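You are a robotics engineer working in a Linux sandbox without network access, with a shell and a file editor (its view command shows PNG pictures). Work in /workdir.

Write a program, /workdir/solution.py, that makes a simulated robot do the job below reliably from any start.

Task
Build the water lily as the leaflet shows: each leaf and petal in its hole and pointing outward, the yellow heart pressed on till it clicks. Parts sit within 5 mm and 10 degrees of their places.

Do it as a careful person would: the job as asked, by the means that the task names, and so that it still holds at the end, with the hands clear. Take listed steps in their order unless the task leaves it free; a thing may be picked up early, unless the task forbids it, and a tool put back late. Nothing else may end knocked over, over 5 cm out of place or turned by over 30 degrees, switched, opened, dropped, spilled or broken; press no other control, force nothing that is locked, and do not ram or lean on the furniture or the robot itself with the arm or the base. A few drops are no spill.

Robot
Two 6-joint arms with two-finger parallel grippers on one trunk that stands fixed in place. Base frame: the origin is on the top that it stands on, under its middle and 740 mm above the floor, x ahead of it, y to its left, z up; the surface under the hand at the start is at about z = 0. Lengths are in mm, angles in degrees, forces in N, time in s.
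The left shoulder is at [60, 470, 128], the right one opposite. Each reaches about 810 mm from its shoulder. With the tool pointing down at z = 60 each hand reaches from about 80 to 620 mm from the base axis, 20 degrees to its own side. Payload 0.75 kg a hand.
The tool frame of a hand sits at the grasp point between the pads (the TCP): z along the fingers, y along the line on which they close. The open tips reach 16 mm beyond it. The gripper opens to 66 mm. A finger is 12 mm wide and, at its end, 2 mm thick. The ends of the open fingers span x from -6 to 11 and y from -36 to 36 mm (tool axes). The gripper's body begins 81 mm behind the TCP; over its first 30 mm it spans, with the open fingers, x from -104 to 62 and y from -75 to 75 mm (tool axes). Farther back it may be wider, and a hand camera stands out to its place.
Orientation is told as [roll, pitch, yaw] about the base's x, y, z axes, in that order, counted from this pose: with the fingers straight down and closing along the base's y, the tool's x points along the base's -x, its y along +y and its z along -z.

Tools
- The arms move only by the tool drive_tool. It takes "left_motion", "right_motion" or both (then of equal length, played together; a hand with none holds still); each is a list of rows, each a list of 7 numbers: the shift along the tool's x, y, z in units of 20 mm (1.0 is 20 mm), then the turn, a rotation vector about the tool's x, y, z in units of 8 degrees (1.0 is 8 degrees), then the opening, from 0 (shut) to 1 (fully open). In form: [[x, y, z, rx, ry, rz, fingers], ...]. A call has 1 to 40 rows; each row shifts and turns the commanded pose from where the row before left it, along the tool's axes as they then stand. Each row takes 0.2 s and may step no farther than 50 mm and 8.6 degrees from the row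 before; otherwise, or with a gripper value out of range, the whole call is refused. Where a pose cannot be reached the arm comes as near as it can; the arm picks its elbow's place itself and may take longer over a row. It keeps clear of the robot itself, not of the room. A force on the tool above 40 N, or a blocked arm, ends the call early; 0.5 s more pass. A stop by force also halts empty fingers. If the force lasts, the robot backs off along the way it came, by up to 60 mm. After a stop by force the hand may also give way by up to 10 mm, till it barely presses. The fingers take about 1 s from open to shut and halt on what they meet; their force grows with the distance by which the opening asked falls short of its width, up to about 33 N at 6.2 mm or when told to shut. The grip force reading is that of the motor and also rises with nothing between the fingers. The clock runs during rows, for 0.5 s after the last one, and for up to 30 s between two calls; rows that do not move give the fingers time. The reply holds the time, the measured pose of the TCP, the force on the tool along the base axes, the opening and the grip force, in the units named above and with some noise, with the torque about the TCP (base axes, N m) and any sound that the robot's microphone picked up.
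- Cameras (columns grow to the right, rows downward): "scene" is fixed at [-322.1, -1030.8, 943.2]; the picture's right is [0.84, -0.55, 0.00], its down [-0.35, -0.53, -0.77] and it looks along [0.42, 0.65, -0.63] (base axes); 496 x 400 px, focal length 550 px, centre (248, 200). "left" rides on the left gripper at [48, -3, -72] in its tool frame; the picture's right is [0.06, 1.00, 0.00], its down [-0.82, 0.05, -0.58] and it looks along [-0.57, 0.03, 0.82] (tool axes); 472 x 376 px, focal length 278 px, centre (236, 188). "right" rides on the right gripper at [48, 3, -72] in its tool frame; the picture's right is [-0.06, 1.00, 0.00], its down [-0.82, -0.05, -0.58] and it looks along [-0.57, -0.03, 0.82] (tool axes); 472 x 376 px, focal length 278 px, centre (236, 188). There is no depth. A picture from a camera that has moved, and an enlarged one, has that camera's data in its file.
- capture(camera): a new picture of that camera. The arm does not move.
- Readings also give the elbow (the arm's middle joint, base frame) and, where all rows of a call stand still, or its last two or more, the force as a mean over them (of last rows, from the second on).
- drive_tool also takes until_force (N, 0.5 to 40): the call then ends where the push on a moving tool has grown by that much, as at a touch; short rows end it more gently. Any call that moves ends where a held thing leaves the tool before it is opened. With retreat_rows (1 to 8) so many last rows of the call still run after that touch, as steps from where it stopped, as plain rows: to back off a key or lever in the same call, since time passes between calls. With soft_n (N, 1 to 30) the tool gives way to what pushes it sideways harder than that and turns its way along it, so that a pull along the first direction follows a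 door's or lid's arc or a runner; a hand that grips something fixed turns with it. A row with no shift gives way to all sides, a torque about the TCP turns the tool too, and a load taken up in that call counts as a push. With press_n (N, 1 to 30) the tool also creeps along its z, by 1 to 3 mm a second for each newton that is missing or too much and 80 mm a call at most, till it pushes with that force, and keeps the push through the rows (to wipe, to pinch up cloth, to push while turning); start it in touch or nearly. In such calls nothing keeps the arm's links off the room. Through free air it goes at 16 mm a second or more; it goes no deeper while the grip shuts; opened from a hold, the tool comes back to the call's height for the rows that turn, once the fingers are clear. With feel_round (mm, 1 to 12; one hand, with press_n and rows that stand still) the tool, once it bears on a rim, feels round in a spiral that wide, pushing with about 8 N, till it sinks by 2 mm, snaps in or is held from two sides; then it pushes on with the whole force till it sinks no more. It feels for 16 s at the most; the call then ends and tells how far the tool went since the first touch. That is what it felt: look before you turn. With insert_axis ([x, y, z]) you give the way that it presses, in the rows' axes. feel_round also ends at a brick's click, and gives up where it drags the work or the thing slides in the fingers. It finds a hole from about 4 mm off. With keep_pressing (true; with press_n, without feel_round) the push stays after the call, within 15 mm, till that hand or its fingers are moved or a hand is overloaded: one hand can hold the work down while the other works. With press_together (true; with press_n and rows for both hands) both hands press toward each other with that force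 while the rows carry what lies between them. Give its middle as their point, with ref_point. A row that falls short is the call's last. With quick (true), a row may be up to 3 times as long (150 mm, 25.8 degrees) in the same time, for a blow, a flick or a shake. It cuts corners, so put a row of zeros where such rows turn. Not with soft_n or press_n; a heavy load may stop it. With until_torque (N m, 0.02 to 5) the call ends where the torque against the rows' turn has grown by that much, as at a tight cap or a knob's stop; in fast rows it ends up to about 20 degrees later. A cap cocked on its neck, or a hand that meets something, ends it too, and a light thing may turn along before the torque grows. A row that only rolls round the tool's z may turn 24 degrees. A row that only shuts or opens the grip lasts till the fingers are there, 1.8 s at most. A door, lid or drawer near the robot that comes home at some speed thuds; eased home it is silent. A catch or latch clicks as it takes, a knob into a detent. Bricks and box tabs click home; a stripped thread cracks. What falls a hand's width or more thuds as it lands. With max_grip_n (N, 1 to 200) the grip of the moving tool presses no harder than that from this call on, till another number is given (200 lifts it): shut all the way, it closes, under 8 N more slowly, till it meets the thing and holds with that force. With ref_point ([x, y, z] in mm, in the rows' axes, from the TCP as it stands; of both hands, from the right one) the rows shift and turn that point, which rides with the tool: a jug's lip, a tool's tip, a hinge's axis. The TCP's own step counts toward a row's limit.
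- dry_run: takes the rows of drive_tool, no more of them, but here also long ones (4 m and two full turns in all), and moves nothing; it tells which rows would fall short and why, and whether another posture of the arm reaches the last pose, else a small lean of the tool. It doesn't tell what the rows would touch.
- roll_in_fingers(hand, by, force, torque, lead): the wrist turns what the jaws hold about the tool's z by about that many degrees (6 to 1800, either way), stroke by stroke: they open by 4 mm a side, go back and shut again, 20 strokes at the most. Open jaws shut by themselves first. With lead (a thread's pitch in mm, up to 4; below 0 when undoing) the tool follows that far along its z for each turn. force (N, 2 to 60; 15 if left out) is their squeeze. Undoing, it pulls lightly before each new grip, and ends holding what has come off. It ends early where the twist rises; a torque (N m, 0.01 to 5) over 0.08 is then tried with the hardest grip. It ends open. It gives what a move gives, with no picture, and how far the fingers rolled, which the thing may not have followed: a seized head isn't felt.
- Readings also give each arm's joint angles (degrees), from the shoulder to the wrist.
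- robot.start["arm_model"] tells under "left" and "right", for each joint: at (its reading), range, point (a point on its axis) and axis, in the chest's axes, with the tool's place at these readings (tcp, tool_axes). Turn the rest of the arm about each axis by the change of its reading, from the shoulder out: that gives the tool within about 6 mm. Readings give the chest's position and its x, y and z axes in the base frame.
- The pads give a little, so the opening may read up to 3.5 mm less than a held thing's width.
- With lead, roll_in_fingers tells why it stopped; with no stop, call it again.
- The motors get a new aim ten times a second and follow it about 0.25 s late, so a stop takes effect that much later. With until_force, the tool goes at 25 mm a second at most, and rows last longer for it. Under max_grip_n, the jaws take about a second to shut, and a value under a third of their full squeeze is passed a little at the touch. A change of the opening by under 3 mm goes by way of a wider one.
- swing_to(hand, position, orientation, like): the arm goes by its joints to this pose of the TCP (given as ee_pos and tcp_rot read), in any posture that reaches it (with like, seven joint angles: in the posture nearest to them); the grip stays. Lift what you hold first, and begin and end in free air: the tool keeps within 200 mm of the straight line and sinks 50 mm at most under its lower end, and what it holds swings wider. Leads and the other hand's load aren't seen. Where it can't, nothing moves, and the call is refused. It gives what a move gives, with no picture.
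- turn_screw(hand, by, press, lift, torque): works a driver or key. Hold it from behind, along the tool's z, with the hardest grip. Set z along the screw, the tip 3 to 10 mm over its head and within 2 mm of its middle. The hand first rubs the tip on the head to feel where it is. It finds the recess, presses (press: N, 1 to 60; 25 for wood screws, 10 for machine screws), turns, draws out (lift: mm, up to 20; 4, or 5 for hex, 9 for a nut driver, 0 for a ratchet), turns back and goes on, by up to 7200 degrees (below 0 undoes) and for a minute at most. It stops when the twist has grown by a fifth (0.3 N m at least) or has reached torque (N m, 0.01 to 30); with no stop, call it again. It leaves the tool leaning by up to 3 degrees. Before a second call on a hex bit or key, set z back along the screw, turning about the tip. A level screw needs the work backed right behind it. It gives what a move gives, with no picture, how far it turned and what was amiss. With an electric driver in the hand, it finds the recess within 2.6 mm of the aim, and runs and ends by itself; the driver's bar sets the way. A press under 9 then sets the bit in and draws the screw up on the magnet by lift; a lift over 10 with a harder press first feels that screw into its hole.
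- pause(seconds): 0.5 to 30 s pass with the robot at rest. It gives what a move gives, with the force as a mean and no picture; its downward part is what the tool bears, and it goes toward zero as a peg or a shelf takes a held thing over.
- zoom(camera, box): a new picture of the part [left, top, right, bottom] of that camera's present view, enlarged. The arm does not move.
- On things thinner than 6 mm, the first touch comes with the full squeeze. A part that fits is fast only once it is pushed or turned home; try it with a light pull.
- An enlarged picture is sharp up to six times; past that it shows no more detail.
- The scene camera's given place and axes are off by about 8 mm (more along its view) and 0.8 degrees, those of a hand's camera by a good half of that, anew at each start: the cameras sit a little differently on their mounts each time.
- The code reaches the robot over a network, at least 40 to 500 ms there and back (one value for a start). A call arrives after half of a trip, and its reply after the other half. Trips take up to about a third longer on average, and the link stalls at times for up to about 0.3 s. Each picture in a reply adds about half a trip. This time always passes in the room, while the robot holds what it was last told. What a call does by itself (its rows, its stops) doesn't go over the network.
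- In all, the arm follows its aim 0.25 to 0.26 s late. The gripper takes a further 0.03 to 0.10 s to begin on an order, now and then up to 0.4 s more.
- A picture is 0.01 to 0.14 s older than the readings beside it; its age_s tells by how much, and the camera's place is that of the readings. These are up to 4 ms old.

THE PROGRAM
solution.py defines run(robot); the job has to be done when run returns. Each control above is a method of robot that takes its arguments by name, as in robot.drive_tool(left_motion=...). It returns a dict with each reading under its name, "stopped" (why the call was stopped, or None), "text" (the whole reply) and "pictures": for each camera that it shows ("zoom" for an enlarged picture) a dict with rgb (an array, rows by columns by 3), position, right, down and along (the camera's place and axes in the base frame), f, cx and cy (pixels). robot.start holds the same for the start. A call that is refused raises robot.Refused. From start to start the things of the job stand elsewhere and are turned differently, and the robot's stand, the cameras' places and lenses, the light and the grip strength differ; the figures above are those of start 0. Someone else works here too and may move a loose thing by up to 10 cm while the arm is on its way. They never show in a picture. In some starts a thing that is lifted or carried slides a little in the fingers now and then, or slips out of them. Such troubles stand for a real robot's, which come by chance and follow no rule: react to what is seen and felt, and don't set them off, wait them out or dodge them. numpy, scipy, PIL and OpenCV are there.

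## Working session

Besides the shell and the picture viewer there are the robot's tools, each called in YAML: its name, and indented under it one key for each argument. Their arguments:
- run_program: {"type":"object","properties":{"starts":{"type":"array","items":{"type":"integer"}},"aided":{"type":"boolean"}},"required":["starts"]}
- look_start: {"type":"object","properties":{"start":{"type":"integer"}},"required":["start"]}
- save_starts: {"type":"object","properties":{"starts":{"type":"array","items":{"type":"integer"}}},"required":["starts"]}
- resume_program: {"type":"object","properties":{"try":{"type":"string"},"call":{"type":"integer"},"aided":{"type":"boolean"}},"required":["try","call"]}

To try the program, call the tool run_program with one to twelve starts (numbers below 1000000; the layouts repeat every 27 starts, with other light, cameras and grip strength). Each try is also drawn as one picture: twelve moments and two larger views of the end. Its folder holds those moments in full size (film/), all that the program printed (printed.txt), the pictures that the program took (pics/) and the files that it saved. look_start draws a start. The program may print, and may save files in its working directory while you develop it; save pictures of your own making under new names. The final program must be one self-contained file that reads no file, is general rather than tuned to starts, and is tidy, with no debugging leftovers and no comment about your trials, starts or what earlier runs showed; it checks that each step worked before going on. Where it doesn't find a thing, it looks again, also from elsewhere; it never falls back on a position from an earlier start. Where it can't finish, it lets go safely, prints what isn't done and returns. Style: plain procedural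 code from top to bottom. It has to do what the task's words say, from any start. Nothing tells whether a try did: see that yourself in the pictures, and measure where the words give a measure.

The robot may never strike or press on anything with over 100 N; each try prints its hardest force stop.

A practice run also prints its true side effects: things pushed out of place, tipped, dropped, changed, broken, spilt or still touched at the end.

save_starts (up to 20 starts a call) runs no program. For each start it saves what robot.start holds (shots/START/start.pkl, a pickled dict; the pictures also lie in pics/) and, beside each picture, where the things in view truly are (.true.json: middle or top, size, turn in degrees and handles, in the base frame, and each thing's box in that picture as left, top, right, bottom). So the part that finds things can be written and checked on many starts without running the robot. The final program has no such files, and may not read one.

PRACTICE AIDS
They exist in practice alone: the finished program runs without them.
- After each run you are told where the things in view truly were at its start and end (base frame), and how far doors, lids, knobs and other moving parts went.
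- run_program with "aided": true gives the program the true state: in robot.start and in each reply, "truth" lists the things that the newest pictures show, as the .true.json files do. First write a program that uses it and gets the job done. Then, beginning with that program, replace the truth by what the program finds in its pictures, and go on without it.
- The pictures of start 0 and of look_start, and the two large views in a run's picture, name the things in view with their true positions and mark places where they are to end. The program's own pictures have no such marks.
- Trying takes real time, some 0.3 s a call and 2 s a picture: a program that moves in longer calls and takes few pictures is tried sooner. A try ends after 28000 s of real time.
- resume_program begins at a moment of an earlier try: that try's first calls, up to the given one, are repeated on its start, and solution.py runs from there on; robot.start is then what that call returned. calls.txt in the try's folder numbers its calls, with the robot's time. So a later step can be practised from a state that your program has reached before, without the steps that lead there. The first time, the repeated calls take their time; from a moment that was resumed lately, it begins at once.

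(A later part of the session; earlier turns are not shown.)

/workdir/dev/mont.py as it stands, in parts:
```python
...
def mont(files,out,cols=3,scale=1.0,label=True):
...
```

```bash
cd /workdir; cat dev/calib0.py dev/calib1.py; cat solution.py
```

```text
from shapefit import *
obs=[]; ims=[]
for s in (7,13,20):
    L=[l for l in pickle.load(open(f'../runs/007_start{s}/log.pkl','rb')) if l['tag']!='gripper']
    for h in ('left','right'):
        LL=[l for l in L if l['hand']==h]; X=mountfit(LL[0]['pics'][0],LL[0]['r'],h)
        for l in LL:
            tool=rpose(l['r'],h); vs=[make_view(p,tool@X) for p in l['pics']]
            for v in vs: hide_fingers(v,tool,66)
            t=l['truth'][l['tag']]; ispad=l['tag']=='lily pad'; T0=flat_pose(*t['centre'][:2],t['yaw']-90*ispad)
            e=pad_edges(()) if ispad else board_edges(l['tag'])
            P,D,w=e(moved(inverse(T0),vs[0].camera[:3,3])); ray=unit(T0[:3,3]-vs[0].camera[:3,3])
            G=np.array([shift(*(ray*d))@T0@pose(turn('z',a)) for a in (-8,-4,0,4,8) for d in (-40,-30,-20,-10,0,10,20,30)])
            sc,sh=slide_over(vs[0],moved(G,P),D@G[:,:3,:3].transpose(0,2,1),np.tile(w,(len(G),1)),2.5,50)
            fs=[fit_edges(vs,shift(*sh[i])@G[i],e,(6,6,4,4,3,2,2,1,1,.5,.5),T0,(30,30,30,4,4,4)) for i in np.argsort(-sc)[:4]]
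            f=max(fs,key=lambda f:f.share)
            obs.append(dict(s=s,h=h,tag=l['tag'],r=l['r'],X=X,vs=vs,T=f.pose,T0=T0,share=f.share,H=f.firmness,cmd=l['T']))
        print(s,h,' '.join(o['tag'][:2]+'%.2f'%o['share'] for o in obs[-30:]))
for name,g in (('petal board',[80,-90,25,12.8,23,120,110]),('leaf board',[60,-90,20,12.8,23,120,110])):
    def model(g,eye):
        S=[(-g[0],g[1]),(0,g[1]),(g[0],g[1]),(-g[0]/2,g[2]),(g[0]/2,g[2])] if name[0]=='p' else [(x*g[0],y) for x in (-1.5,-.5,.5,1.5) for y in g[1:3]]
        tops=line_edges([l for x,y in S for l in rectangle(shift(x,y,g[4]),g[3],g[3])],3); rim=line_edges(rectangle(shift(0,0,7.7),120,110),16)
        facing=((eye-rim[0])*np.sign(rim[0])*(abs(rim[0])>[119.9,109.9,99])).sum(1)>0
        return *joined(tops,rim),np.r_[np.ones(len(tops[0]),bool),~facing]
    sets=[[o['vs'],o['T'],o['T'],(30,30,30,4,4,4)] for o in obs if o['tag']==name]
    shapefit(g,sets,model,(5,4,3,3,2,2,1,1,1))
pickle.dump([{k:v for k,v in o.items() if k!='vs'}|{'cam':o['vs'][0].camera} for o in obs],open('obs0.pkl','wb'))
mont([draw(o['vs'][0],[(o['T'],pad_edges(()) if o['tag']=='lily pad' else board_edges(o['tag']))]) for o in obs[::23]],'../tmp/m.png',4,1)
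from common import *
O=[o for o in pickle.load(open('obs0.pkl','rb')) if o['share']>.65]
M=[(1,(20,0,206),.79),(2,(105,0,0),.32),(3,(-48,0,0),.41),(4,(47,0,0),.115),(5,(115,0,34),.6)]
def torque(q):
    F=links(np.zeros(3),q); tau=np.zeros(q.shape)
    for j,c,m in M:
        p=moved(F[j],np.array(c,float))
        for i in range(j+1):
            ax=F[i][...,:3,"xyz".index("zyyxyx"[i])]
            tau[...,i]+=(np.cross(p-F[i][...,:3,3],[0,0,-9.81e-3*m])*ax).sum(-1)
    return tau
for s in (7,13,20):
  for h in ('left','right'):
    oo=[o for o in O if o['s']==s and o['h']==h]
    Q=np.array([solve_joints(SH[h],rpose(o['r'],h)) for o in oo]); Qr=np.array([qof(o['r'],h) for o in oo]); Qc=np.array([solve_joints(SH[h],o['cmd']) for o in oo])
    tau=torque(Q); Z=np.array([inverse(o['cam'])@o['T'] for o in oo]); X=oo[0]['X']
    tags=sorted({o['tag'] for o in oo}); ti=[tags.index(o['tag']) for o in oo]; T0=np.array([o['T0'] for o in oo])
    print('==',s,h,len(oo),'ik-read',(Q-Qr).std(0),'raw',np.sqrt((to_step(inverse(T0)@links(SH[h],Q)[-1]@X@Z)**2).mean(0)))
    for name,use in (('off',(1,0,0,0)),('off+flex',(1,1,0,0)),('off+flex+lash',(1,1,1,0)),('all+base',(1,1,1,1))):
        def res(x,raw=False):
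            q=Q+x[:6]+use[1]*x[6:12]*tau+use[2]*x[12:18]*np.tanh(tau/.05)
            obj=np.array([flat_pose(*v) for v in x[30:].reshape(-1,3)])[ti]
            e=to_step(inverse(T0@obj)@shift(*SH[h])@from_step(x[24:30]*use[3])@links(np.zeros(3),q)[-1]@X@from_step(x[18:24])@Z)
            if raw: return e
            return np.r_[(e/[1,1,1,.25,.25,.25]).ravel(),x[:6]/2,x[6:12]/1,x[12:18]/.5,x[18:24]/[1,1,1,.3,.3,.3],x[24:30]/[3,3,3,1,1,1],x[30:]/.4]
        r=least_squares(res,np.zeros(30+3*len(tags)),loss='soft_l1'); x=r.x
        print(name.ljust(14),np.sqrt((res(x,1)**2).mean(0)),x[:6],x[7:12] if use[1] else '',x[13:18] if use[2] else '',x[18:30] if use[3] else '')
    A=Q-Qc; print('track mean',A.mean(0),'std',A.std(0),'slope',np.array([np.polyfit(tau[:,i],A[:,i],1) for i in range(1,6)]).T.ravel())
"""Builds the water lily: three leaves, five large petals, five small petals, then the heart.

Things are found by fitting their edges to the pictures. Lengths are in mm, angles in degrees,
and poses are 4 x 4 matrices in the base frame unless a name says otherwise.
"""
from functools import lru_cache
from types import SimpleNamespace as Record

import cv2
import numpy as np
from scipy.optimize import least_squares
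from scipy.spatial.transform import Rotation

# ---------------------------------------------------------------- geometry

UP = np.array([0.0, 0.0, 1.0])


def turn(axes, degrees):
    return Rotation.from_euler(axes, degrees, degrees=True).as_matrix()


def pose(rotation=np.eye(3), place=(0, 0, 0)):
    """One pose, or a stack of them."""
    out = np.zeros(np.broadcast_shapes(np.shape(rotation)[:-2], np.shape(place)[:-1]) + (4, 4))
    out[..., :3, :3], out[..., :3, 3], out[..., 3, 3] = rotation, place, 1
    return out


def shift(x, y, z):
    return pose(place=(x, y, z))


def inverse(frame):
    return np.linalg.inv(frame)


def moved(frame, points):
    """Points of a frame, or of a stack of frames, in the parent's axes."""
    points = np.asarray(points, float)
    if points.ndim == 1:
        return frame[..., :3, :3] @ points + frame[..., :3, 3]
    return points @ np.swapaxes(frame[..., :3, :3], -1, -2) + frame[..., None, :3, 3]


def from_step(step):
    return pose(cv2.Rodrigues(np.radians(step[3:]))[0], step[:3])


def to_step(frame):
    """Shift and rotation vector of a pose."""
    spin = Rotation.from_matrix(frame[..., :3, :3]).as_rotvec(degrees=True)
    return np.concatenate([frame[..., :3, 3], spin], -1)


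def length(vectors):
    return np.linalg.norm(vectors, axis=-1)


def unit(vectors):
    return vectors / (length(vectors)[..., None] + 1e-12)


def angle(a, b):
    return np.degrees(np.arccos(np.clip((unit(a) * unit(b)).sum(-1), -1, 1)))


def aligning(a, b):
    """The smallest rotation that takes direction a to direction b."""
    return Rotation.align_vectors([b], [a])[0].as_matrix()


def heading(vector):
    return np.degrees(np.arctan2(vector[..., 1], vector[..., 0]))


def flat_pose(x, y, yaw):
    return pose(turn("z", yaw), (x, y, 0))


def flattened(frame):
    return flat_pose(*frame[:2, 3], heading(frame[:3, 0]))


def ring(radius, z, count):
    around = np.arange(count) * 2 * np.pi / count
    return np.c_[radius * np.cos(around), radius * np.sin(around), np.full(count, float(z))]


def grid(*axes):
    return np.stack(np.meshgrid(*axes, indexing="ij"), -1).reshape(-1, len(axes)).astype(float)


# ---------------------------------------------------------------- the arms
# Six joint angles: waist, shoulder, elbow, forearm roll, wrist pitch, wrist roll, all counted as
# the right arm counts them.

UPPER_ARM, FOREARM, HAND = np.array([59.55, 0.0, 300.0]), 300.0, 199.8
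JOINT_LOW, JOINT_HIGH = np.array([-175, -104, 12, -175, -105, -175]), np.array([175, 70, 178, 175, 126, 175])
DOWN = np.diag([-1.0, 1.0, -1.0])
FINGER_TIP = np.array([4.1, 0.0, 16.1])


def finger_edges(opening):
    """The outline of both fingers as their own camera sees it, in the tool frame."""
    lines = np.array([[(9.0, 1.57, 16.14), (16.2, 18.06, -20.4)], [(-0.84, -0.14, 16.14), (-20.0, 5.24, -36.0)],
                      [(9.0, -0.14, 16.14), (-0.84, -0.14, 16.14)]]) + [0, opening / 2, 0]
    return line_edges(np.vstack([lines, lines * [1, -1, 1]]), 12)


def hide_fingers(view, tool, opening):
    tip = [(9, -0.1, 16.2), (9, 1.6, 16.2), (-0.8, -0.1, 16.2), (19.2, 25.1, -36), (19.2, 5.2, -36),
           (-27, 6.8, -55), (-27, 30, -55)]
    root = [(25, 6, -42), (25, 45, -42), (19, 6, -34), (19, 45, -34), (-30, 7, -62), (-30, 45, -62),
            (25, 7, -66), (25, 45, -66)]
    for side in (-1, 1):
        for body in (tip, root):
            hide(view, moved(tool, (np.array(body) + [0, opening / 2, 0]) * [1, side, 1]), 0.5)


def links(shoulder, joints):
    """The frames at the six joints, and the tool's."""
    joints = np.asarray(joints, float)
    frames, frame = [], pose(place=shoulder)
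    for i, (axis, offset) in enumerate(zip("zyyxyx", ((0, 0, 0),) * 2 + (UPPER_ARM, (FOREARM, 0, 0)) + ((0, 0, 0),) * 2)):
        frame = frame @ pose(turn(axis, joints[..., i, None] - 90 * (i == 2)).reshape(joints.shape[:-1] + (3, 3)), offset)
        frames.append(frame)
    return frames + [frame @ pose(turn("y", 90), (HAND, 0, 0))]


def solve_joints(shoulder, tool):
    """Joint angles for a tool pose, or a stack of them; the elbow is straight where it is too far."""
    wrist = tool[..., :3, 3] - HAND * tool[..., :3, 2] - shoulder
    far, upper = length(wrist), length(UPPER_ARM)
    crook = 90 - heading(UPPER_ARM[[0, 2]])
    bend = np.degrees(np.arccos(np.clip((far ** 2 - upper ** 2 - FOREARM ** 2) / (2 * upper * FOREARM), -1, 1)))
    lift = np.degrees(np.arccos(np.clip((far ** 2 + upper ** 2 - FOREARM ** 2) / (2 * upper * far), -1, 1)))
    first = np.stack([heading(wrist), angle(wrist, UP) - lift - crook, bend + crook], -1)
    forearm = turn("ZY", np.stack([first[..., 0], first[..., 1] + first[..., 2] - 90], -1))
    rest = np.swapaxes(forearm, -1, -2) @ tool[..., :3, :3] @ turn("y", -90)
    last = [np.arctan2(rest[..., 1, 0], -rest[..., 2, 0]), np.arccos(np.clip(rest[..., 0, 0], -1, 1)),
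            np.arctan2(rest[..., 0, 1], rest[..., 0, 2])]
    return np.concatenate([first, np.degrees(np.stack(last, -1))], -1)


import pickle
def run(robot):
    SH={"left":np.array([60.,470,128]),"right":np.array([60.,-470,128])}
    H=("left","right"); rng=np.random.default_rng(1); cmd={}; q={}; log=[]
    def read(r):
        for h in H: q[h]=solve_joints(SH[h],pose(turn("xyz",r[h+"_tcp_rot"])@DOWN,r[h+"_ee_pos"]))
    def send(paths,tag):
        rows={}
        for h in H:
            rows[h+"_motion"]=[]
            for T in links(SH[h],np.array(paths[h]))[-1]:
                rows[h+"_motion"].append((to_step(inverse(cmd[h])@T)/[20,20,20,8,8,8]).tolist()+[1]); cmd[h]=T
        q0=dict(q); r=robot.drive_tool(**rows); read(r)
        log.append(dict(tag=tag,q0=q0,q=dict(q),paths=paths,r={k:v for k,v in r.items() if k not in("truth","text")}))
    b=np.array([0,.7,.58,0.03,0.05,0]); d=np.array([.27,.5,.52,.2,.17,.37])
    for P in ({"left":(350,100,80),"right":(300,-350,80)},{"left":(300,400,80),"right":(380,-20,80)}):
        for h in H:
            r=robot.swing_to(hand=h,position=list(P[h]),orientation=[0,0,0]); cmd[h]=pose(DOWN,P[h])
        read(r); home=dict(q)
        for i in range(70):
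            n=2+i%2; paths={}
            for h in H:
                dq=rng.normal(0,.3,6)*rng.choice([.4,1,2])-.2*(q[h]-home[h]); g=q[h]+dq
                paths[h]=[g-b+d*np.sign(dq)]*n+[g-b]
            send(paths,f"pulse{n}")
        for i in range(16):
            paths={}
            for h in H:
                g=solve_joints(SH[h],pose(turn("xyz",rng.uniform(-8,8,3))@DOWN,np.array(P[h])+rng.uniform(-20,20,3)+[0,0,20])); dq=g-q[h]
                paths[h]=[q[h]+dq*t-b+d*np.sign(dq) for t in (.2,.45,.7,.9,1,1)+(1,)*(i%2)]+[g-b]
            send(paths,f"big{i%2}")
            if i%4==0: send({h:[paths[h][-1]]*10 for h in H},"rest")
    pickle.dump(log,open("log.pkl","wb"))
```

View /workdir/start0/pics/000_scene.png

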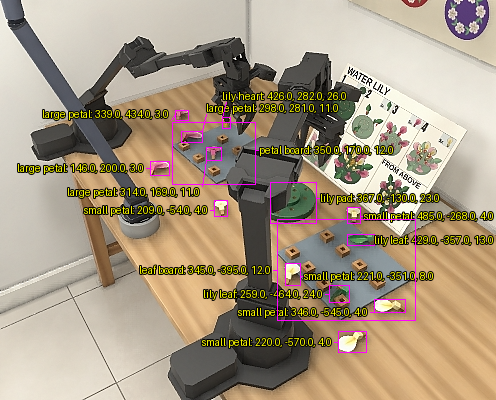

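```bash
cd /workdir; cat dev/shapefit.py dev/partfit0.py dev/genblades.py dev/mont.py; ls shots/0 shots/0/pics; python -c "
import json
print(json.dumps(json.load(open('shots/0/pics/000_scene.true.json')))[:2500])"
```

```text
from common import *
def shapefit(g,sets,model,reaches,gs=3.):
    """sets: list of [views,T,prior,slack]; model(g,eye)->P,D,w,vis"""
    g=np.array(g,float); g0=g.copy(); N=len(g)
    for reach in reaches:
        H=np.zeros((N+6*len(sets),)*2); b=np.zeros(len(H)); errs=[]
        for i,(vs,T,prior,slack) in enumerate(sets):
            idx=np.r_[np.arange(N),N+6*i+np.arange(6)]
            for v in vs:
                eye=moved(inverse(T),v.camera[:3,3]); P,D,w,vis=model(g,eye)
                vis=vis&in_sight(v,pixels(v,moved(T,P)))&(moved(inverse(v.camera)@T,P)[:,2]>20)
                m=match_edges(v,T,lambda e:(P[vis],D[vis],w[vis]),reach)
                if not m: continue
                J=np.c_[np.array([((model(g+np.eye(N)[k]*1e-3,eye)[0]-P)[vis]*1e3*m.slope[:,:3]).sum(1) for k in range(N)]).T,m.slope]
                w=m.weight*m.sure/(1+(m.offset/(.3*m.span))**2)/(.5*m.span)**2; errs+=list(m.offset[m.sure>.5]/m.pixel)
                H[np.ix_(idx,idx)]+=(J.T*w)@J; b[idx]+=(J.T*w)@m.offset
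            hold=np.diag(1/np.array(slack,float)**2); H[np.ix_(idx[N:],idx[N:])]+=hold; b[idx[N:]]+=hold@to_step(inverse(T)@prior)
        H[:N,:N]+=np.eye(N)/gs**2; b[:N]+=(g0-g)/gs**2
        dx=np.linalg.solve(H,b); g+=dx[:N]
        for i,s in enumerate(sets): s[1]=s[1]@from_step(dx[N+6*i:N+6*i+6])
    print(g,'\n+-',np.sqrt(np.diag(np.linalg.inv(H)))[:N],'med px',np.median(np.abs(errs)))
    return g
import sys
from kin0 import *
from mont import mont
from scipy.optimize import least_squares
from scipy.interpolate import CubicSpline
from scipy.ndimage import map_coordinates
np.set_printoptions(precision=2,suppress=True,linewidth=200)
kind=sys.argv[1]
L=[l for l in pickle.load(open('../runs/006_start3/log.pkl','rb')) if l['tag']==kind]
if kind=='small': L=[l for i,l in enumerate(L) if i not in (0,4,7,14)]
def T6(v): return pose(Rotation.from_rotvec(v[3:]).as_matrix(),v[:3])
def v6(T): return np.r_[T[:3,3],Rotation.from_matrix(T[:3,:3]).as_rotvec()]
def proj(p,T,X):
    c=X@T[:3,:3].T+T[:3,3]; return c[:,:2]/c[:,2:]*p['f']+[p['cx']-.5,p['cy']-.5]
TH=np.radians([0,6,14,25,40,55,70,90,110,125,140,150,158,164,169]) if kind=='leaf' else np.radians([0,10,20,32,45,60,75,90,105,120,135,147,156,162,167 if kind=='large' else 165])
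W,Y,Z,yaw,tilt,c={'leaf':(17,60,10,-31,20,[261,76,5]),'large':(23,55,31,92,39,[156,200,3]),'small':(18,35,42,-62,60,[320,173,4])}[kind]
z0={'leaf':2,'large':7.5,'small':10}[kind]; Ln=np.hypot(Y-6,Z-z0); al=np.arctan2(Z-z0,Y-6)
r=1/np.hypot(np.cos(TH)/(Ln/2),np.sin(TH)/W)
if kind=='leaf': r*=1-0.12*np.sin(2*TH)**2
else: r*=1-0.15*np.sin(2*TH)**2*(TH>1.6)
g=np.r_[6.3,14.5,1.1,4.4,13.2,1.2,z0,al,0,0,r]   # half,h,rho,peghalf,peglen,chamfer,z0,alpha,a,b
th=np.interp(np.linspace(0,len(TH)-1,43),np.arange(len(TH)),TH); th=np.r_[-th[:0:-1],th]
def outline(g,th=th):
    rr=CubicSpline(np.r_[-TH[:0:-1],TH],np.r_[g[10:][:0:-1],g[10:]])(th)
    s=Ln/2+rr*np.cos(th); t=s/Ln; n=4*t*(1-t)*(g[8]+g[9]*(2*t-1))
    return np.c_[rr*np.sin(th),6+s*np.cos(g[7])-n*np.sin(g[7]),g[6]+s*np.sin(g[7])+n*np.cos(g[7])]
def boxhit(P,eye,lo,hi):
    d=eye-P; a=(lo-P)/d; b=(hi-P)/d
    return np.maximum(np.minimum(a,b).max(1),0)<np.maximum(a,b).min(1)
E=[]
for ax in range(3):
    for s1 in (-1,1):
        for s2 in (-1,1):
            for t in np.linspace(-.75,.75,5):
                e=np.eye(3); E.append((e[ax]*t+s1*e[(ax+1)%3]+s2*e[(ax+2)%3],e[ax],s1*e[(ax+1)%3],s2*e[(ax+2)%3]))
EP,ED,EA,EB=[np.array(x) for x in zip(*E)]
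def box(cen,half,rho,eye):
    P=cen+EP*(half-rho); v=eye-P; v/=np.linalg.norm(v,axis=1)[:,None]
    a=(v*EA).sum(1); b=(v*EB).sum(1); sil=(a>0)!=(b>0)
    n=np.where(sil[:,None],abs(b)[:,None]*EA+abs(a)[:,None]*EB,EA+EB); n/=np.linalg.norm(n,axis=1)[:,None]
    return P+rho*n,ED,sil|(np.minimum(a,b)>0.15),sil
def edges(g,eye):
    O=outline(g); D=np.gradient(O,axis=0); nb=np.array([0,-np.sin(g[7]),np.cos(g[7])])
    out=np.cross(D,nb); out*=np.sign((out*(O-O.mean(0))).sum(1))[:,None]
    side=np.sign(((eye-O)@nb)); near=((eye-O)*out).sum(1)>0
    Os=O+0.5*(side*np.where(near,-1,1))[:,None]*nb
    lo,hi=np.array([-g[0],-g[0],0]),np.array([g[0],g[0],g[1]])
    vo=~boxhit(O,eye,lo-.3,hi+.3)&~boxhit(O,eye,np.array([-5,-5,-g[4]]),np.array([5,5,0]))
    B,BD,vb,sb=box(np.array([0,0,g[1]/2]),np.array([g[0],g[0],g[1]/2]),g[2],eye)
    Q,QD,vq,sq=box(np.array([0,0,-(g[4]-g[5])/2]),np.array([g[3],g[3],(g[4]-g[5])/2]),0.1,eye)
    vq&=~boxhit(Q,eye,lo-.3,hi+.3)
    P=np.vstack([B,Q]); v=np.r_[vb,vq]
    m=O.mean(0); t=((m-P)@nb)/((eye-P)@nb); H=P+t[:,None]*(eye-P); sd=np.cross(nb,[1,0,0])
    poly=np.c_[O[:,0],O@sd].astype(np.float32)
    v&=~((t>0)&np.array([cv2.pointPolygonTest(poly,(float(h[0]),float(h@sd)),True)>-1 for h in H]))
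    return np.vstack([Os,P]),np.vstack([D,BD,QD]),np.r_[vo,v],np.r_[np.ones(len(O)),np.where(sb,1,.4),np.where(sq,1,.5)]
def seg(p):
    im=p['rgb'].astype(np.float32); R,G,B=im.transpose(2,0,1); S=R+G+B+20
    m={'leaf':(G-R)/S>.08,'large':(B-G)/S>-.01,'small':(B/(R+1)>.9)}[kind]&(S>200)
    n,lab,st,ce=cv2.connectedComponentsWithStats(m.astype(np.uint8))
    j=1+np.argmax(st[1:,4]/(1+(np.linalg.norm(ce[1:]-[236,150],axis=1)/80)**4)); return ce[j]
Ts=[]
for l in L:
    p=l['zoom'][0]; R=rot('z',yaw)@rot('x',-tilt); T=inv(cam_pose(p))@pose(R,np.array(c)-R@[0,(Y-6)/2,(max(Z,15)-13)/2]-[0,0,5])
    m=outline(g)[[21,63]].mean(0)*0+np.array([0,6+Ln/2*np.cos(al),z0+Ln/2*np.sin(al)])*(1.1 if kind=='small' else .85)
    d=seg(p)-proj(p,T,m[None])[0]; T[:2,3]+=d*T[2,3]/p['f']; Ts.append(v6(T))
    p['im']=cv2.GaussianBlur(p['rgb'].astype(np.float32),(0,0),1)
    im=p['im']; s=im.sum(2,keepdims=True)+30; p['F']=np.dstack([im/s*600,np.log(s)*25])
Ts=np.array(Ts); T0=Ts.copy(); g0=g.copy()
for it,rng in enumerate((6,5,4,3,3,2.5,2,2,1.5,1.5,1,1,.7,.7,.5,.5)):
    obs=[]
    for i,l in enumerate(L):
        p=l['zoom'][0]; T=T6(Ts[i]); eye=inv(T)[:3,3]; P,D,vis,w=edges(g,eye)
        u=proj(p,T,P); t=proj(p,T,P+.01*D)-u; t/=np.linalg.norm(t,axis=1)[:,None]; n=t[:,::-1]*[1,-1]
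        ww=rng*p['f']/T[2,3]; s=np.arange(-ww,ww+.01,.2); q=u[:,None]+s[None,:,None]*n[:,None]
        val=np.stack([map_coordinates(p['F'][...,k],[q[...,1],q[...,0]],order=3) for k in range(4)],-1)
        d=np.linalg.norm(np.gradient(val,axis=1),axis=2)*5; j=(d*(1-.3*(s/ww)**2)).argmax(1)
        ok=vis&(d.max(1)>1)&(j>0)&(j<len(s)-1)&(u>8).all(1)&(u<[464,368]).all(1)
        obs.append((p,ok,q[np.arange(len(j)),j][ok],n[ok],w[ok],eye))
    free=np.arange(1,len(g)) if it>=2 else np.arange(0)
    def one(g,i,v,P=None):
        p,ok,q,n,w,eye=obs[i]
        if P is None: P=edges(g,eye)[0]
        return ((proj(p,T6(v),P[ok])-q)*n).sum(1)*w*T0[i][2]/p['f']
    for k in range(3):
        rows=[];rs=[]
        for i in range(len(L)):
            P=edges(g,obs[i][5])[0]; r0=one(g,i,Ts[i],P); J=np.zeros((len(r0),len(free)+6*len(L)))
            for a,f in enumerate(free):
                gg=g.copy(); gg[f]+=1e-4; J[:,a]=(one(gg,i,Ts[i])-r0)/1e-4
            for a in range(6):
                v=Ts[i].copy(); v[a]+=1e-5; J[:,len(free)+6*i+a]=(one(g,i,v,P)-r0)/1e-5
            w=1/np.sqrt(1+(r0/(rng*.25))**2)/(rng*.3); rows.append(J*w[:,None]); rs.append(r0*w)
        pw=np.r_[np.array([0,.5,3,1,.5,3,.5,10,.5,.5]+[.3]*len(TH))[free],np.tile([.1,.1,.15,30,30,30],len(L))]
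        rows.append(np.diag(pw)); rs.append(pw*np.r_[(g-g0)[free],(Ts-T0).ravel()])
        dx=np.linalg.lstsq(np.vstack(rows),-np.concatenate(rs),rcond=None)[0]
        g[free]+=dx[:len(free)]; Ts+=dx[len(free):].reshape(-1,6)
print(kind,g,np.median(abs(np.concatenate([one(g,i,Ts[i]) for i in range(len(L))]))))
O=outline(g); print(O.min(0),O.max(0))
ims=[]
for i,l in enumerate(L):
    p=l['zoom'][0]; im=p['rgb'][...,::-1].copy(); T=T6(Ts[i]); P,D,vis,w=edges(g,inv(T)[:3,3])
    for u in proj(p,T,P[vis]): cv2.circle(im,(int(round(u[0])),int(round(u[1]))),1,(255,0,0),-1)
    ims.append(im)
mont(ims,f'../tmp/{kind}.png',6,.66)
pickle.dump((g,Ts,outline(g,TH),outline(g,np.linspace(0,TH[-1],400))),open(f'fit_{kind}.pkl','wb'))
import pickle,numpy as np,re,textwrap,sys
sc=float(sys.argv[1]) if len(sys.argv)>1 else 1
out="BLADES = {\n"
for k,name in (('leaf','leaf'),('large','large petal'),('small','small petal')):
    g,Ts,O,F=pickle.load(open(f'fit_{k}.pkl','rb')); F=F*sc
    s=np.r_[0,np.cumsum(np.linalg.norm(np.diff(F,axis=0),axis=1))]
    n=int(round(s[-1]/3.0)); t=(np.arange(n)+.5)/n*s[-1]
    P=np.array([np.interp(t,s,F[:,i]) for i in range(3)]).T
    a,b=np.polyfit(P[:,1],P[:,2],1); al=np.arctan(a)
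    d=P[:,1]*np.cos(al)+(P[:,2]-b)*np.sin(al)
    body=" ".join(f"({x:.1f},_{y:.1f})," for x,y in zip(P[:,0],d))[:-1]+"]),"
    out+=f'    "{name}": ({b:.2f}, {np.degrees(al):.1f}, [\n'+textwrap.fill(body,112,initial_indent=' '*8,subsequent_indent=' '*8).replace('_',' ')+"\n"
out+="}\n"
t=open('../src/b_models.py').read()
open('../src/b_models.py','w').write(re.sub(r'#BLADES\n.*#END','#BLADES\n'+out+'#END',t,flags=re.S))
import sys,cv2,numpy as np,os
def mont(files,out,cols=3,scale=1.0,label=True):
    ims=[]
    for f in files:
        im=cv2.imread(f) if isinstance(f,str) else f.copy()
        im=cv2.resize(im,(int(472*scale),int(376*scale)),interpolation=cv2.INTER_AREA if scale<1 else cv2.INTER_CUBIC)
        if label and isinstance(f,str): cv2.putText(im,os.path.basename(f)[:-4],(3,14),0,0.45,(255,255,0),1)
        ims.append(im)
    while len(ims)%cols: ims.append(np.zeros_like(ims[0]))
    cv2.imwrite(out,np.vstack([np.hstack(ims[i:i+cols]) for i in range(0,len(ims),cols)]))
if __name__=="__main__":
    mont(sys.argv[4:],sys.argv[1],int(sys.argv[2]),float(sys.argv[3]))
shots/0:
pics
start.pkl

shots/0/pics:
000_left.json
000_left.png
000_left.true.json
000_right.json
000_right.png
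000_right.true.json
000_scene.json
000_scene.png
000_scene.true.json
{"time_s": 0.0, "things": [{"name": "lily pad", "centre": [367.0, -130.0, 23.0], "size": [158.0, 158.0, 45.0], "yaw": -56.0, "tilt": 0, "foot_top_z": [0.0, 45.0], "box": [270, 182, 316, 223]}, {"name": "lily leaf", "centre": [259.0, -464.0, 24.0], "size": [34.0, 66.0, 28.0], "yaw": 11.0, "tilt": 90, "foot_top_z": [-2.0, 50.0], "box": [329, 285, 349, 302]}, {"name": "lily leaf", "centre": [429.0, -357.0, 13.0], "size": [34.0, 66.0, 28.0], "yaw": 37.0, "tilt": 20, "foot_top_z": [-12.0, 37.0], "box": [347, 234, 374, 245]}, {"name": "large petal", "centre": [424.0, 17.0, 18.0], "size": [46.0, 61.0, 44.0], "yaw": 125.0, "tilt": 90, "foot_top_z": [-15.0, 51.0]}, {"name": "large petal", "centre": [314.0, 169.0, 11.0], "size": [46.0, 61.0, 44.0], "yaw": -31.0, "tilt": 39, "foot_top_z": [-25.0, 48.0], "box": [206, 147, 221, 160]}, {"name": "large petal", "centre": [298.0, 281.0, 11.0], "size": [46.0, 61.0, 44.0], "yaw": -84.0, "tilt": 39, "foot_top_z": [-25.0, 48.0], "box": [181, 131, 202, 142]}, {"name": "large petal", "centre": [146.0, 200.0, 3.0], "size": [46.0, 61.0, 44.0], "yaw": -63.0, "tilt": 39, "foot_top_z": [-33.0, 40.0], "box": [150, 161, 169, 175]}, {"name": "large petal", "centre": [339.0, 434.0, 3.0], "size": [46.0, 61.0, 44.0], "yaw": -40.0, "tilt": 39, "foot_top_z": [-33.0, 40.0], "box": [175, 110, 188, 120]}, {"name": "small petal", "centre": [209.0, -54.0, 4.0], "size": [36.0, 41.0, 55.0], "yaw": -24.0, "tilt": 60, "foot_top_z": [-27.0, 36.0], "box": [214, 200, 227, 216]}, {"name": "small petal", "centre": [346.0, -545.0, 4.0], "size": [36.0, 41.0, 55.0], "yaw": 41.0, "tilt": 60, "foot_top_z": [-27.0, 36.0], "box": [374, 299, 405, 312]}, {"name": "small petal", "centre": [221.0, -351.0, 8.0], "size":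 [36.0, 41.0, 55.0], "yaw": -53.0, "tilt": 53, "foot_top_z": [-25.0, 41.0], "box": [285, 263, 300, 285]}, {"name": "small petal", "centre": [485.0, -268.0, 4.0], "size": [36.0, 41.0, 55.0], "yaw": -39.0, "tilt": 60, "foot_top_z": [-27.0, 36.0], "box": [347, 207, 360, 223]}, {"name": "small petal", "centre": [220.0, -570.0, 4.0], "size": [36.0, 41.0, 55.0], "yaw": 88.0, "tilt": 60, "foot_top_z": [-27.0, 36.0], "box": [338, 331, 366, 352]}, {"name": "lily heart", "centre": [426.0, 282.0, 26.0], "size": [27.0, 27.0, 36.0], "yaw": -146.0, "tilt": 0, "foot_top_z": [8.0, 44.0], "box": [222, 117, 230, 128]}, {"name": "petal board", "centre": [350.0, 170.0, 12.0], "size": [240.0, 220.0, 23.0], "yaw": -85.0, "tilt": 0, "foot_top_z": [0.0, 23.0], "box": [172, 12
```

```bash
cd /workdir; cat > dev/layouts.py <<'E'
import json,glob
def truth(s):
    T={}
    for f in glob.glob(f'/workdir/shots/{s}/pics/*.true.json'):
        for t in json.load(open(f))['things']: T[(t['name'],tuple(t['centre']))]=t
    return sorted(T.values(),key=lambda t:t['name'])
if __name__=="__main__":
  for s in range(29):
    o=[]
    for t in truth(s):
        n={'lily pad':'PAD','lily leaf':'f','large petal':'L','small petal':'s','lily heart':'H','petal board':'PB','leaf board':'LB'}.get(t['name'])
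        if n:
            std={'f':20,'L':39,'s':60}.get(n,0)
            o.append(f"{n}{t['centre'][0]:.0f},{t['centre'][1]:.0f}"+(f"/{t['tilt']}z{t['centre'][2]:.0f}" if abs(t['tilt']-std)>3 else ''))
    print(s,' '.join(o))
E
python dev/layouts.py
```

```text
0 L424,17/90z18 L314,169 L298,281 L146,200 L339,434 LB345,-395 H426,282 f259,-464/90z24 f429,-357 PAD367,-130 PB350,170 s209,-54 s346,-545 s221,-351/53z8 s485,-268 s220,-570
1 L273,381/27z18 L205,195 L442,271/33z7 L413,412 L349,254/47z8 LB345,-195 H143,303 f437,-47 f457,-174/13z8 f128,-224 PAD357,111 s363,-88/30z19 s204,-52 s436,-332/68z9 s315,-395 s201,-129
2 L266,440 L313,220 L400,321/57z14 L404,412/46z8 L166,172 LB295,-195 H350,144 f255,-85/31z10 f80,-103 f409,61 PAD193,40 s450,-88 s298,-322/68z9 s446,-290 s176,-198/53z8 s334,-297/44z20
3 L263,503/47z8 L156,200 L452,321 L420,511/46z8 L117,288 LB345,-195 H305,380 f261,76 f291,-181 f112,-285 PAD414,31 s320,173 s200,-212/146z12 s277,-374 s448,-134/53z8 s163,-51
4 L412,475 L66,338 L273,282/27z18 L309,371 L417,-9 LB345,-195 H435,543 f427,-352 f438,-151 f264,-381 PAD375,144 s182,177 s458,-60 s229,-55/53z8 s175,-291 s300,-66/68z9
5 L310,156/46z8 L95,227 L416,410 L435,176/33z7 L330,424 H329,251 f216,-461 f377,-343/6z20 f585,-290 PAD239,-3 PB345,275 s274,-156 s425,-147/53z8 s196,-337 s411,-231 s393,-417/53z8
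6 L178,324 L165,57 L142,163 L444,396 L219,453 LB345,-245 H417,184 f354,-245/29z13 f440,-375/28z9 f511,-173/174z12 PAD379,45 s170,-306 s280,-397/146z12 s311,-441 s247,-2 s199,-106
7 L443,333/33z7 L213,471 L148,51 L474,245/46z8 LB345,-295 H151,189 f447,-142 f355,-281/6z20 f447,-326/28z9 PAD324,43 PB345,275 s201,-92 s213,-388/53z8 s361,-121 s270,-319/43z21 s379,-430/53z8
8 L309,481/46z8 L78,338 L385,257/49z9 L281,360 L401,518/46z8 LB295,-195 H228,436 f170,-287/13z8 f92,-190 f359,-167/6z20 PAD317,117 s176,-137/90z20 s194,-21 s450,-203 s273,-127 s212,-215/43z21
9 L183,376/46z8 L117,293 L389,287/33z7 LB295,-145 H416,57 f163,179 f344,-259/37z10 f317,-155/90z24 PAD305,140 PB295,425 s265,-33/53z8 s380,-18/68z9 s192,38 s281,-324 s163,-236/53z8
10 L457,402/47z8 L317,611 L457,496/46z8 L196,184 L218,362/158z17 LB345,-145 H189,290 f177,-47 f214,-371 f304,-93 PAD364,159 s207,-203 s220,53 s443,-317 s467,-76/68z9 s290,-276/53z8
11 L187,240 L270,347 L379,197 L4,303 L378,319/3z31 LB295,-245 H262,192 f90,90 f251,-348/26z10 f455,-303/90z16 PAD334,41 s176,-83 s331,-454 s141,28 s175,-198/53z8 s380,-129/53z8
12 L467,469/90z21 L171,288 L478,351/46z8 L153,179 LB345,-195 H187,-70 f342,-92/6z20 f180,-174 f429,-167 PAD393,59 PB360,392 s250,23 s225,129 s368,-333/90z20 s322,-322/68z9
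13 L391,485 L286,190/90z26 L96,218 L478,86 L337,164/33z7 LB345,-295 f72,-186 f303,-497 f212,-175/28z9 PAD219,5 PB345,275 s405,-50 s355,65 s327,-325 s300,-141 s208,-245/53z8
14 L301,253 L409,303 L436,398 L428,637 LB345,-95 H393,186 f466,-16/28z9 f397,-291 f150,-62 PAD172,245 PB345,475 s395,-114/79z22 s185,59 s243,124 s349,59 s501,-78
15 L228,453 L464,324 L175,343 L476,127 L289,251/45z9 LB361,-208 H379,489 f364,110 f494,-125/90z16 f459,-229 PAD212,70 s362,-147/45z19 s313,-227/79z22 s157,-113 s168,-294 s431,16
16 L410,338/46z8 L396,265 L124,240 L404,469/46z8 L367,590 LB295,-145 H316,508 f271,-83 f384,-124 f-3,-136 PAD188,104 s346,-239 s374,29 s217,-167/42z21 s277,-265/83z16 s365,-321
17 L129,595 L231,524/48z11 L553,548 L344,563 L200,403 LB345,-95 H476,233 f192,217 f169,-70 f339,-274 PAD359,210 s495,-115 s468,39 s269,-273 s178,-210
18 L474,564/46z8 L301,391 L559,457 L109,591 L184,382 LB350,-95 H346,507 f187,282 f128,-38 f449,-125/31z10 PAD329,229 s172,210 s172,93 s179,-229 s380,-251 s328,-253
19 L328,326 L247,242/46z8 L398,466 L497,293/165z14 LB345,-195 H168,147 f321,-80/13z8 f409,-159 f168,-125 PAD339,81 s202,-3 s442,-256/53z8 s183,36 s293,-334/68z9 s337,-244
20 L386,529/46z8 L102,140 L299,455/27z18 L164,220 L260,493 LB295,-195 H330,-20 f99,-158 f300,-213/6z20 f440,-261 PAD345,145 s181,-315 s415,-32 s148,50 s177,-66/53z8 s259,-312/53z8
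21 L427,391/55z14 L187,385 L388,309 L202,485 LB336,-91 H256,280 f252,-288 f122,-19 f383,20/7z19 PAD352,150 s214,14/68z9 s185,139 s293,-64 s389,-250 s273,53/146z12
22 L145,158 L90,323 L183,-4 L381,393/27z18 L241,510 LB345,-195 H414,509 f192,-322 f248,92 f184,-77 PAD383,116 s491,-104 s470,-232 s326,-151 s281,-70/53z8
23 L238,520/46z8 L439,192 L494,329 L399,443 L356,364 LB345,-195 H80,316 f409,-27 f168,-109 f371,94 PAD191,113 s272,-48 s189,-300 s329,-174 s389,-346 s392,-79/68z9
24 L224,400/57z14 L343,281 L482,264 L187,108 L158,206 LB329,-268 f268,-288/36z15 f201,-68 f438,-84 PAD377,78 s413,-390/53z8 s227,-421 s217,-329/50z14 s145,-175 s329,-95
25 L141,85 L270,396/48z8 L21,216 L294,194 L467,392/46z8 LB345,-295 H239,86 f162,-228 f502,-240 f208,-220/90z16 PAD388,10 PB345,275 s208,-122 s456,-133 s454,-316/68z9 s256,-507
26 L249,458/28z17 L499,220 L134,324 L302,347 L144,199 LB345,-195 H332,595/76z12 f300,-235 f432,-169/13z8 f542,-370 PAD351,87 s182,-249 s209,-329 s212,-181/90z14 s174,-61 s425,-35
27 L424,17/90z18 L314,169 L298,281 L146,200 L338,434 LB345,-395 H425,282 f260,-464/90z24 f220,-215 f429,-357 PAD367,-130 PB350,171 s209,-54 s347,-545 s485,-268 s221,-570
28 L273,381/27z18 L205,195 L442,271/33z7 L413,411 L349,254/47z8 LB345,-195 H144,303 f437,-47 f457,-174/13z8 f128,-224 PAD357,111 s363,-88/30z19 s204,-52 s436,-333/68z9 s315,-395 s201,-129
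```

```bash
cd /workdir; ls runs/004_start0/pics | grep png | head -60; cd dev; python - <<'E'
from common import *
L=pickle.load(open('../runs/006_start3/log.pkl','rb'))
from collections import Counter
print(Counter((l['tag'],l['hand']) for l in L))
ims=[l['zoom'][0]['rgb'][...,::-1] for l in L if l['tag']=='heart'][::2]
ims+=[l['zoom'][0]['rgb'][...,::-1] for l in L if l['tag']=='small'][::4]
ims+=[l['zoom'][0]['rgb'][...,::-1] for l in L if l['tag']=='large'][::4]
ims+=[l['zoom'][0]['rgb'][...,::-1] for l in L if l['tag']=='leaf'][::4]
mont(ims,'../tmp/m.png',6,.55)
E
```

```text
000_left.png
000_right.png
000_scene.png
001_zoom.png
002_zoom.png
003_zoom.png
004_zoom.png
005_zoom.png
006_zoom.png
007_zoom.png
008_zoom.png
009_zoom.png
010_zoom.png
011_zoom.png
013_left.png
Counter({('small', 'left'): 17, ('heart', 'left'): 16, ('leaf', 'left'): 15, ('large', 'left'): 8, ('pad', 'left'): 7, ('fingers', 'left'): 6, ('fingers', 'right'): 6})
```

View /workdir/tmp/m.png

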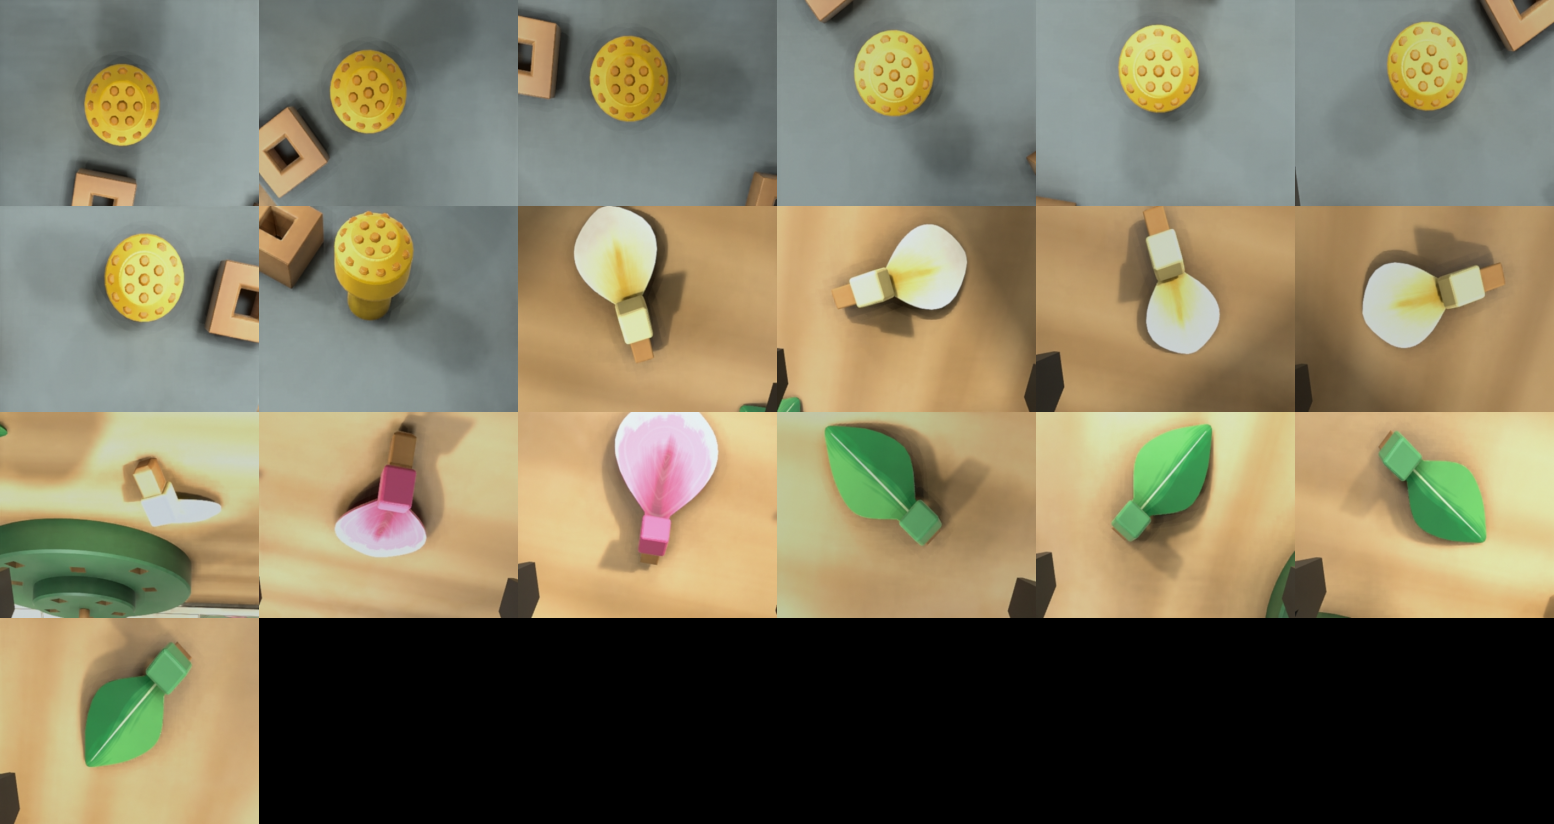

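```bash
cd /workdir; python dev/mont.py tmp/m.png 4 0.8 shots/{1,3,5,8,11,14,17,18,21,24,26,54}/pics/000_scene.png; python - <<'E'
import sys; sys.path.insert(0,'dev')
from layouts import truth
for s in range(27):
    print(s,[(t['name'][:8],t['centre'][:2],t['yaw'])+((t['size'],) if s==0 else ()) for t in truth(s) if not any(k in t['name'] for k in('lily','petal','board'))])
E
```

```text
0 []
1 []
2 []
3 []
4 []
5 []
6 []
7 []
8 []
9 []
10 []
11 []
12 []
13 []
14 []
15 []
16 []
17 []
18 []
19 []
20 []
21 []
22 []
23 []
24 []
25 []
26 []
```

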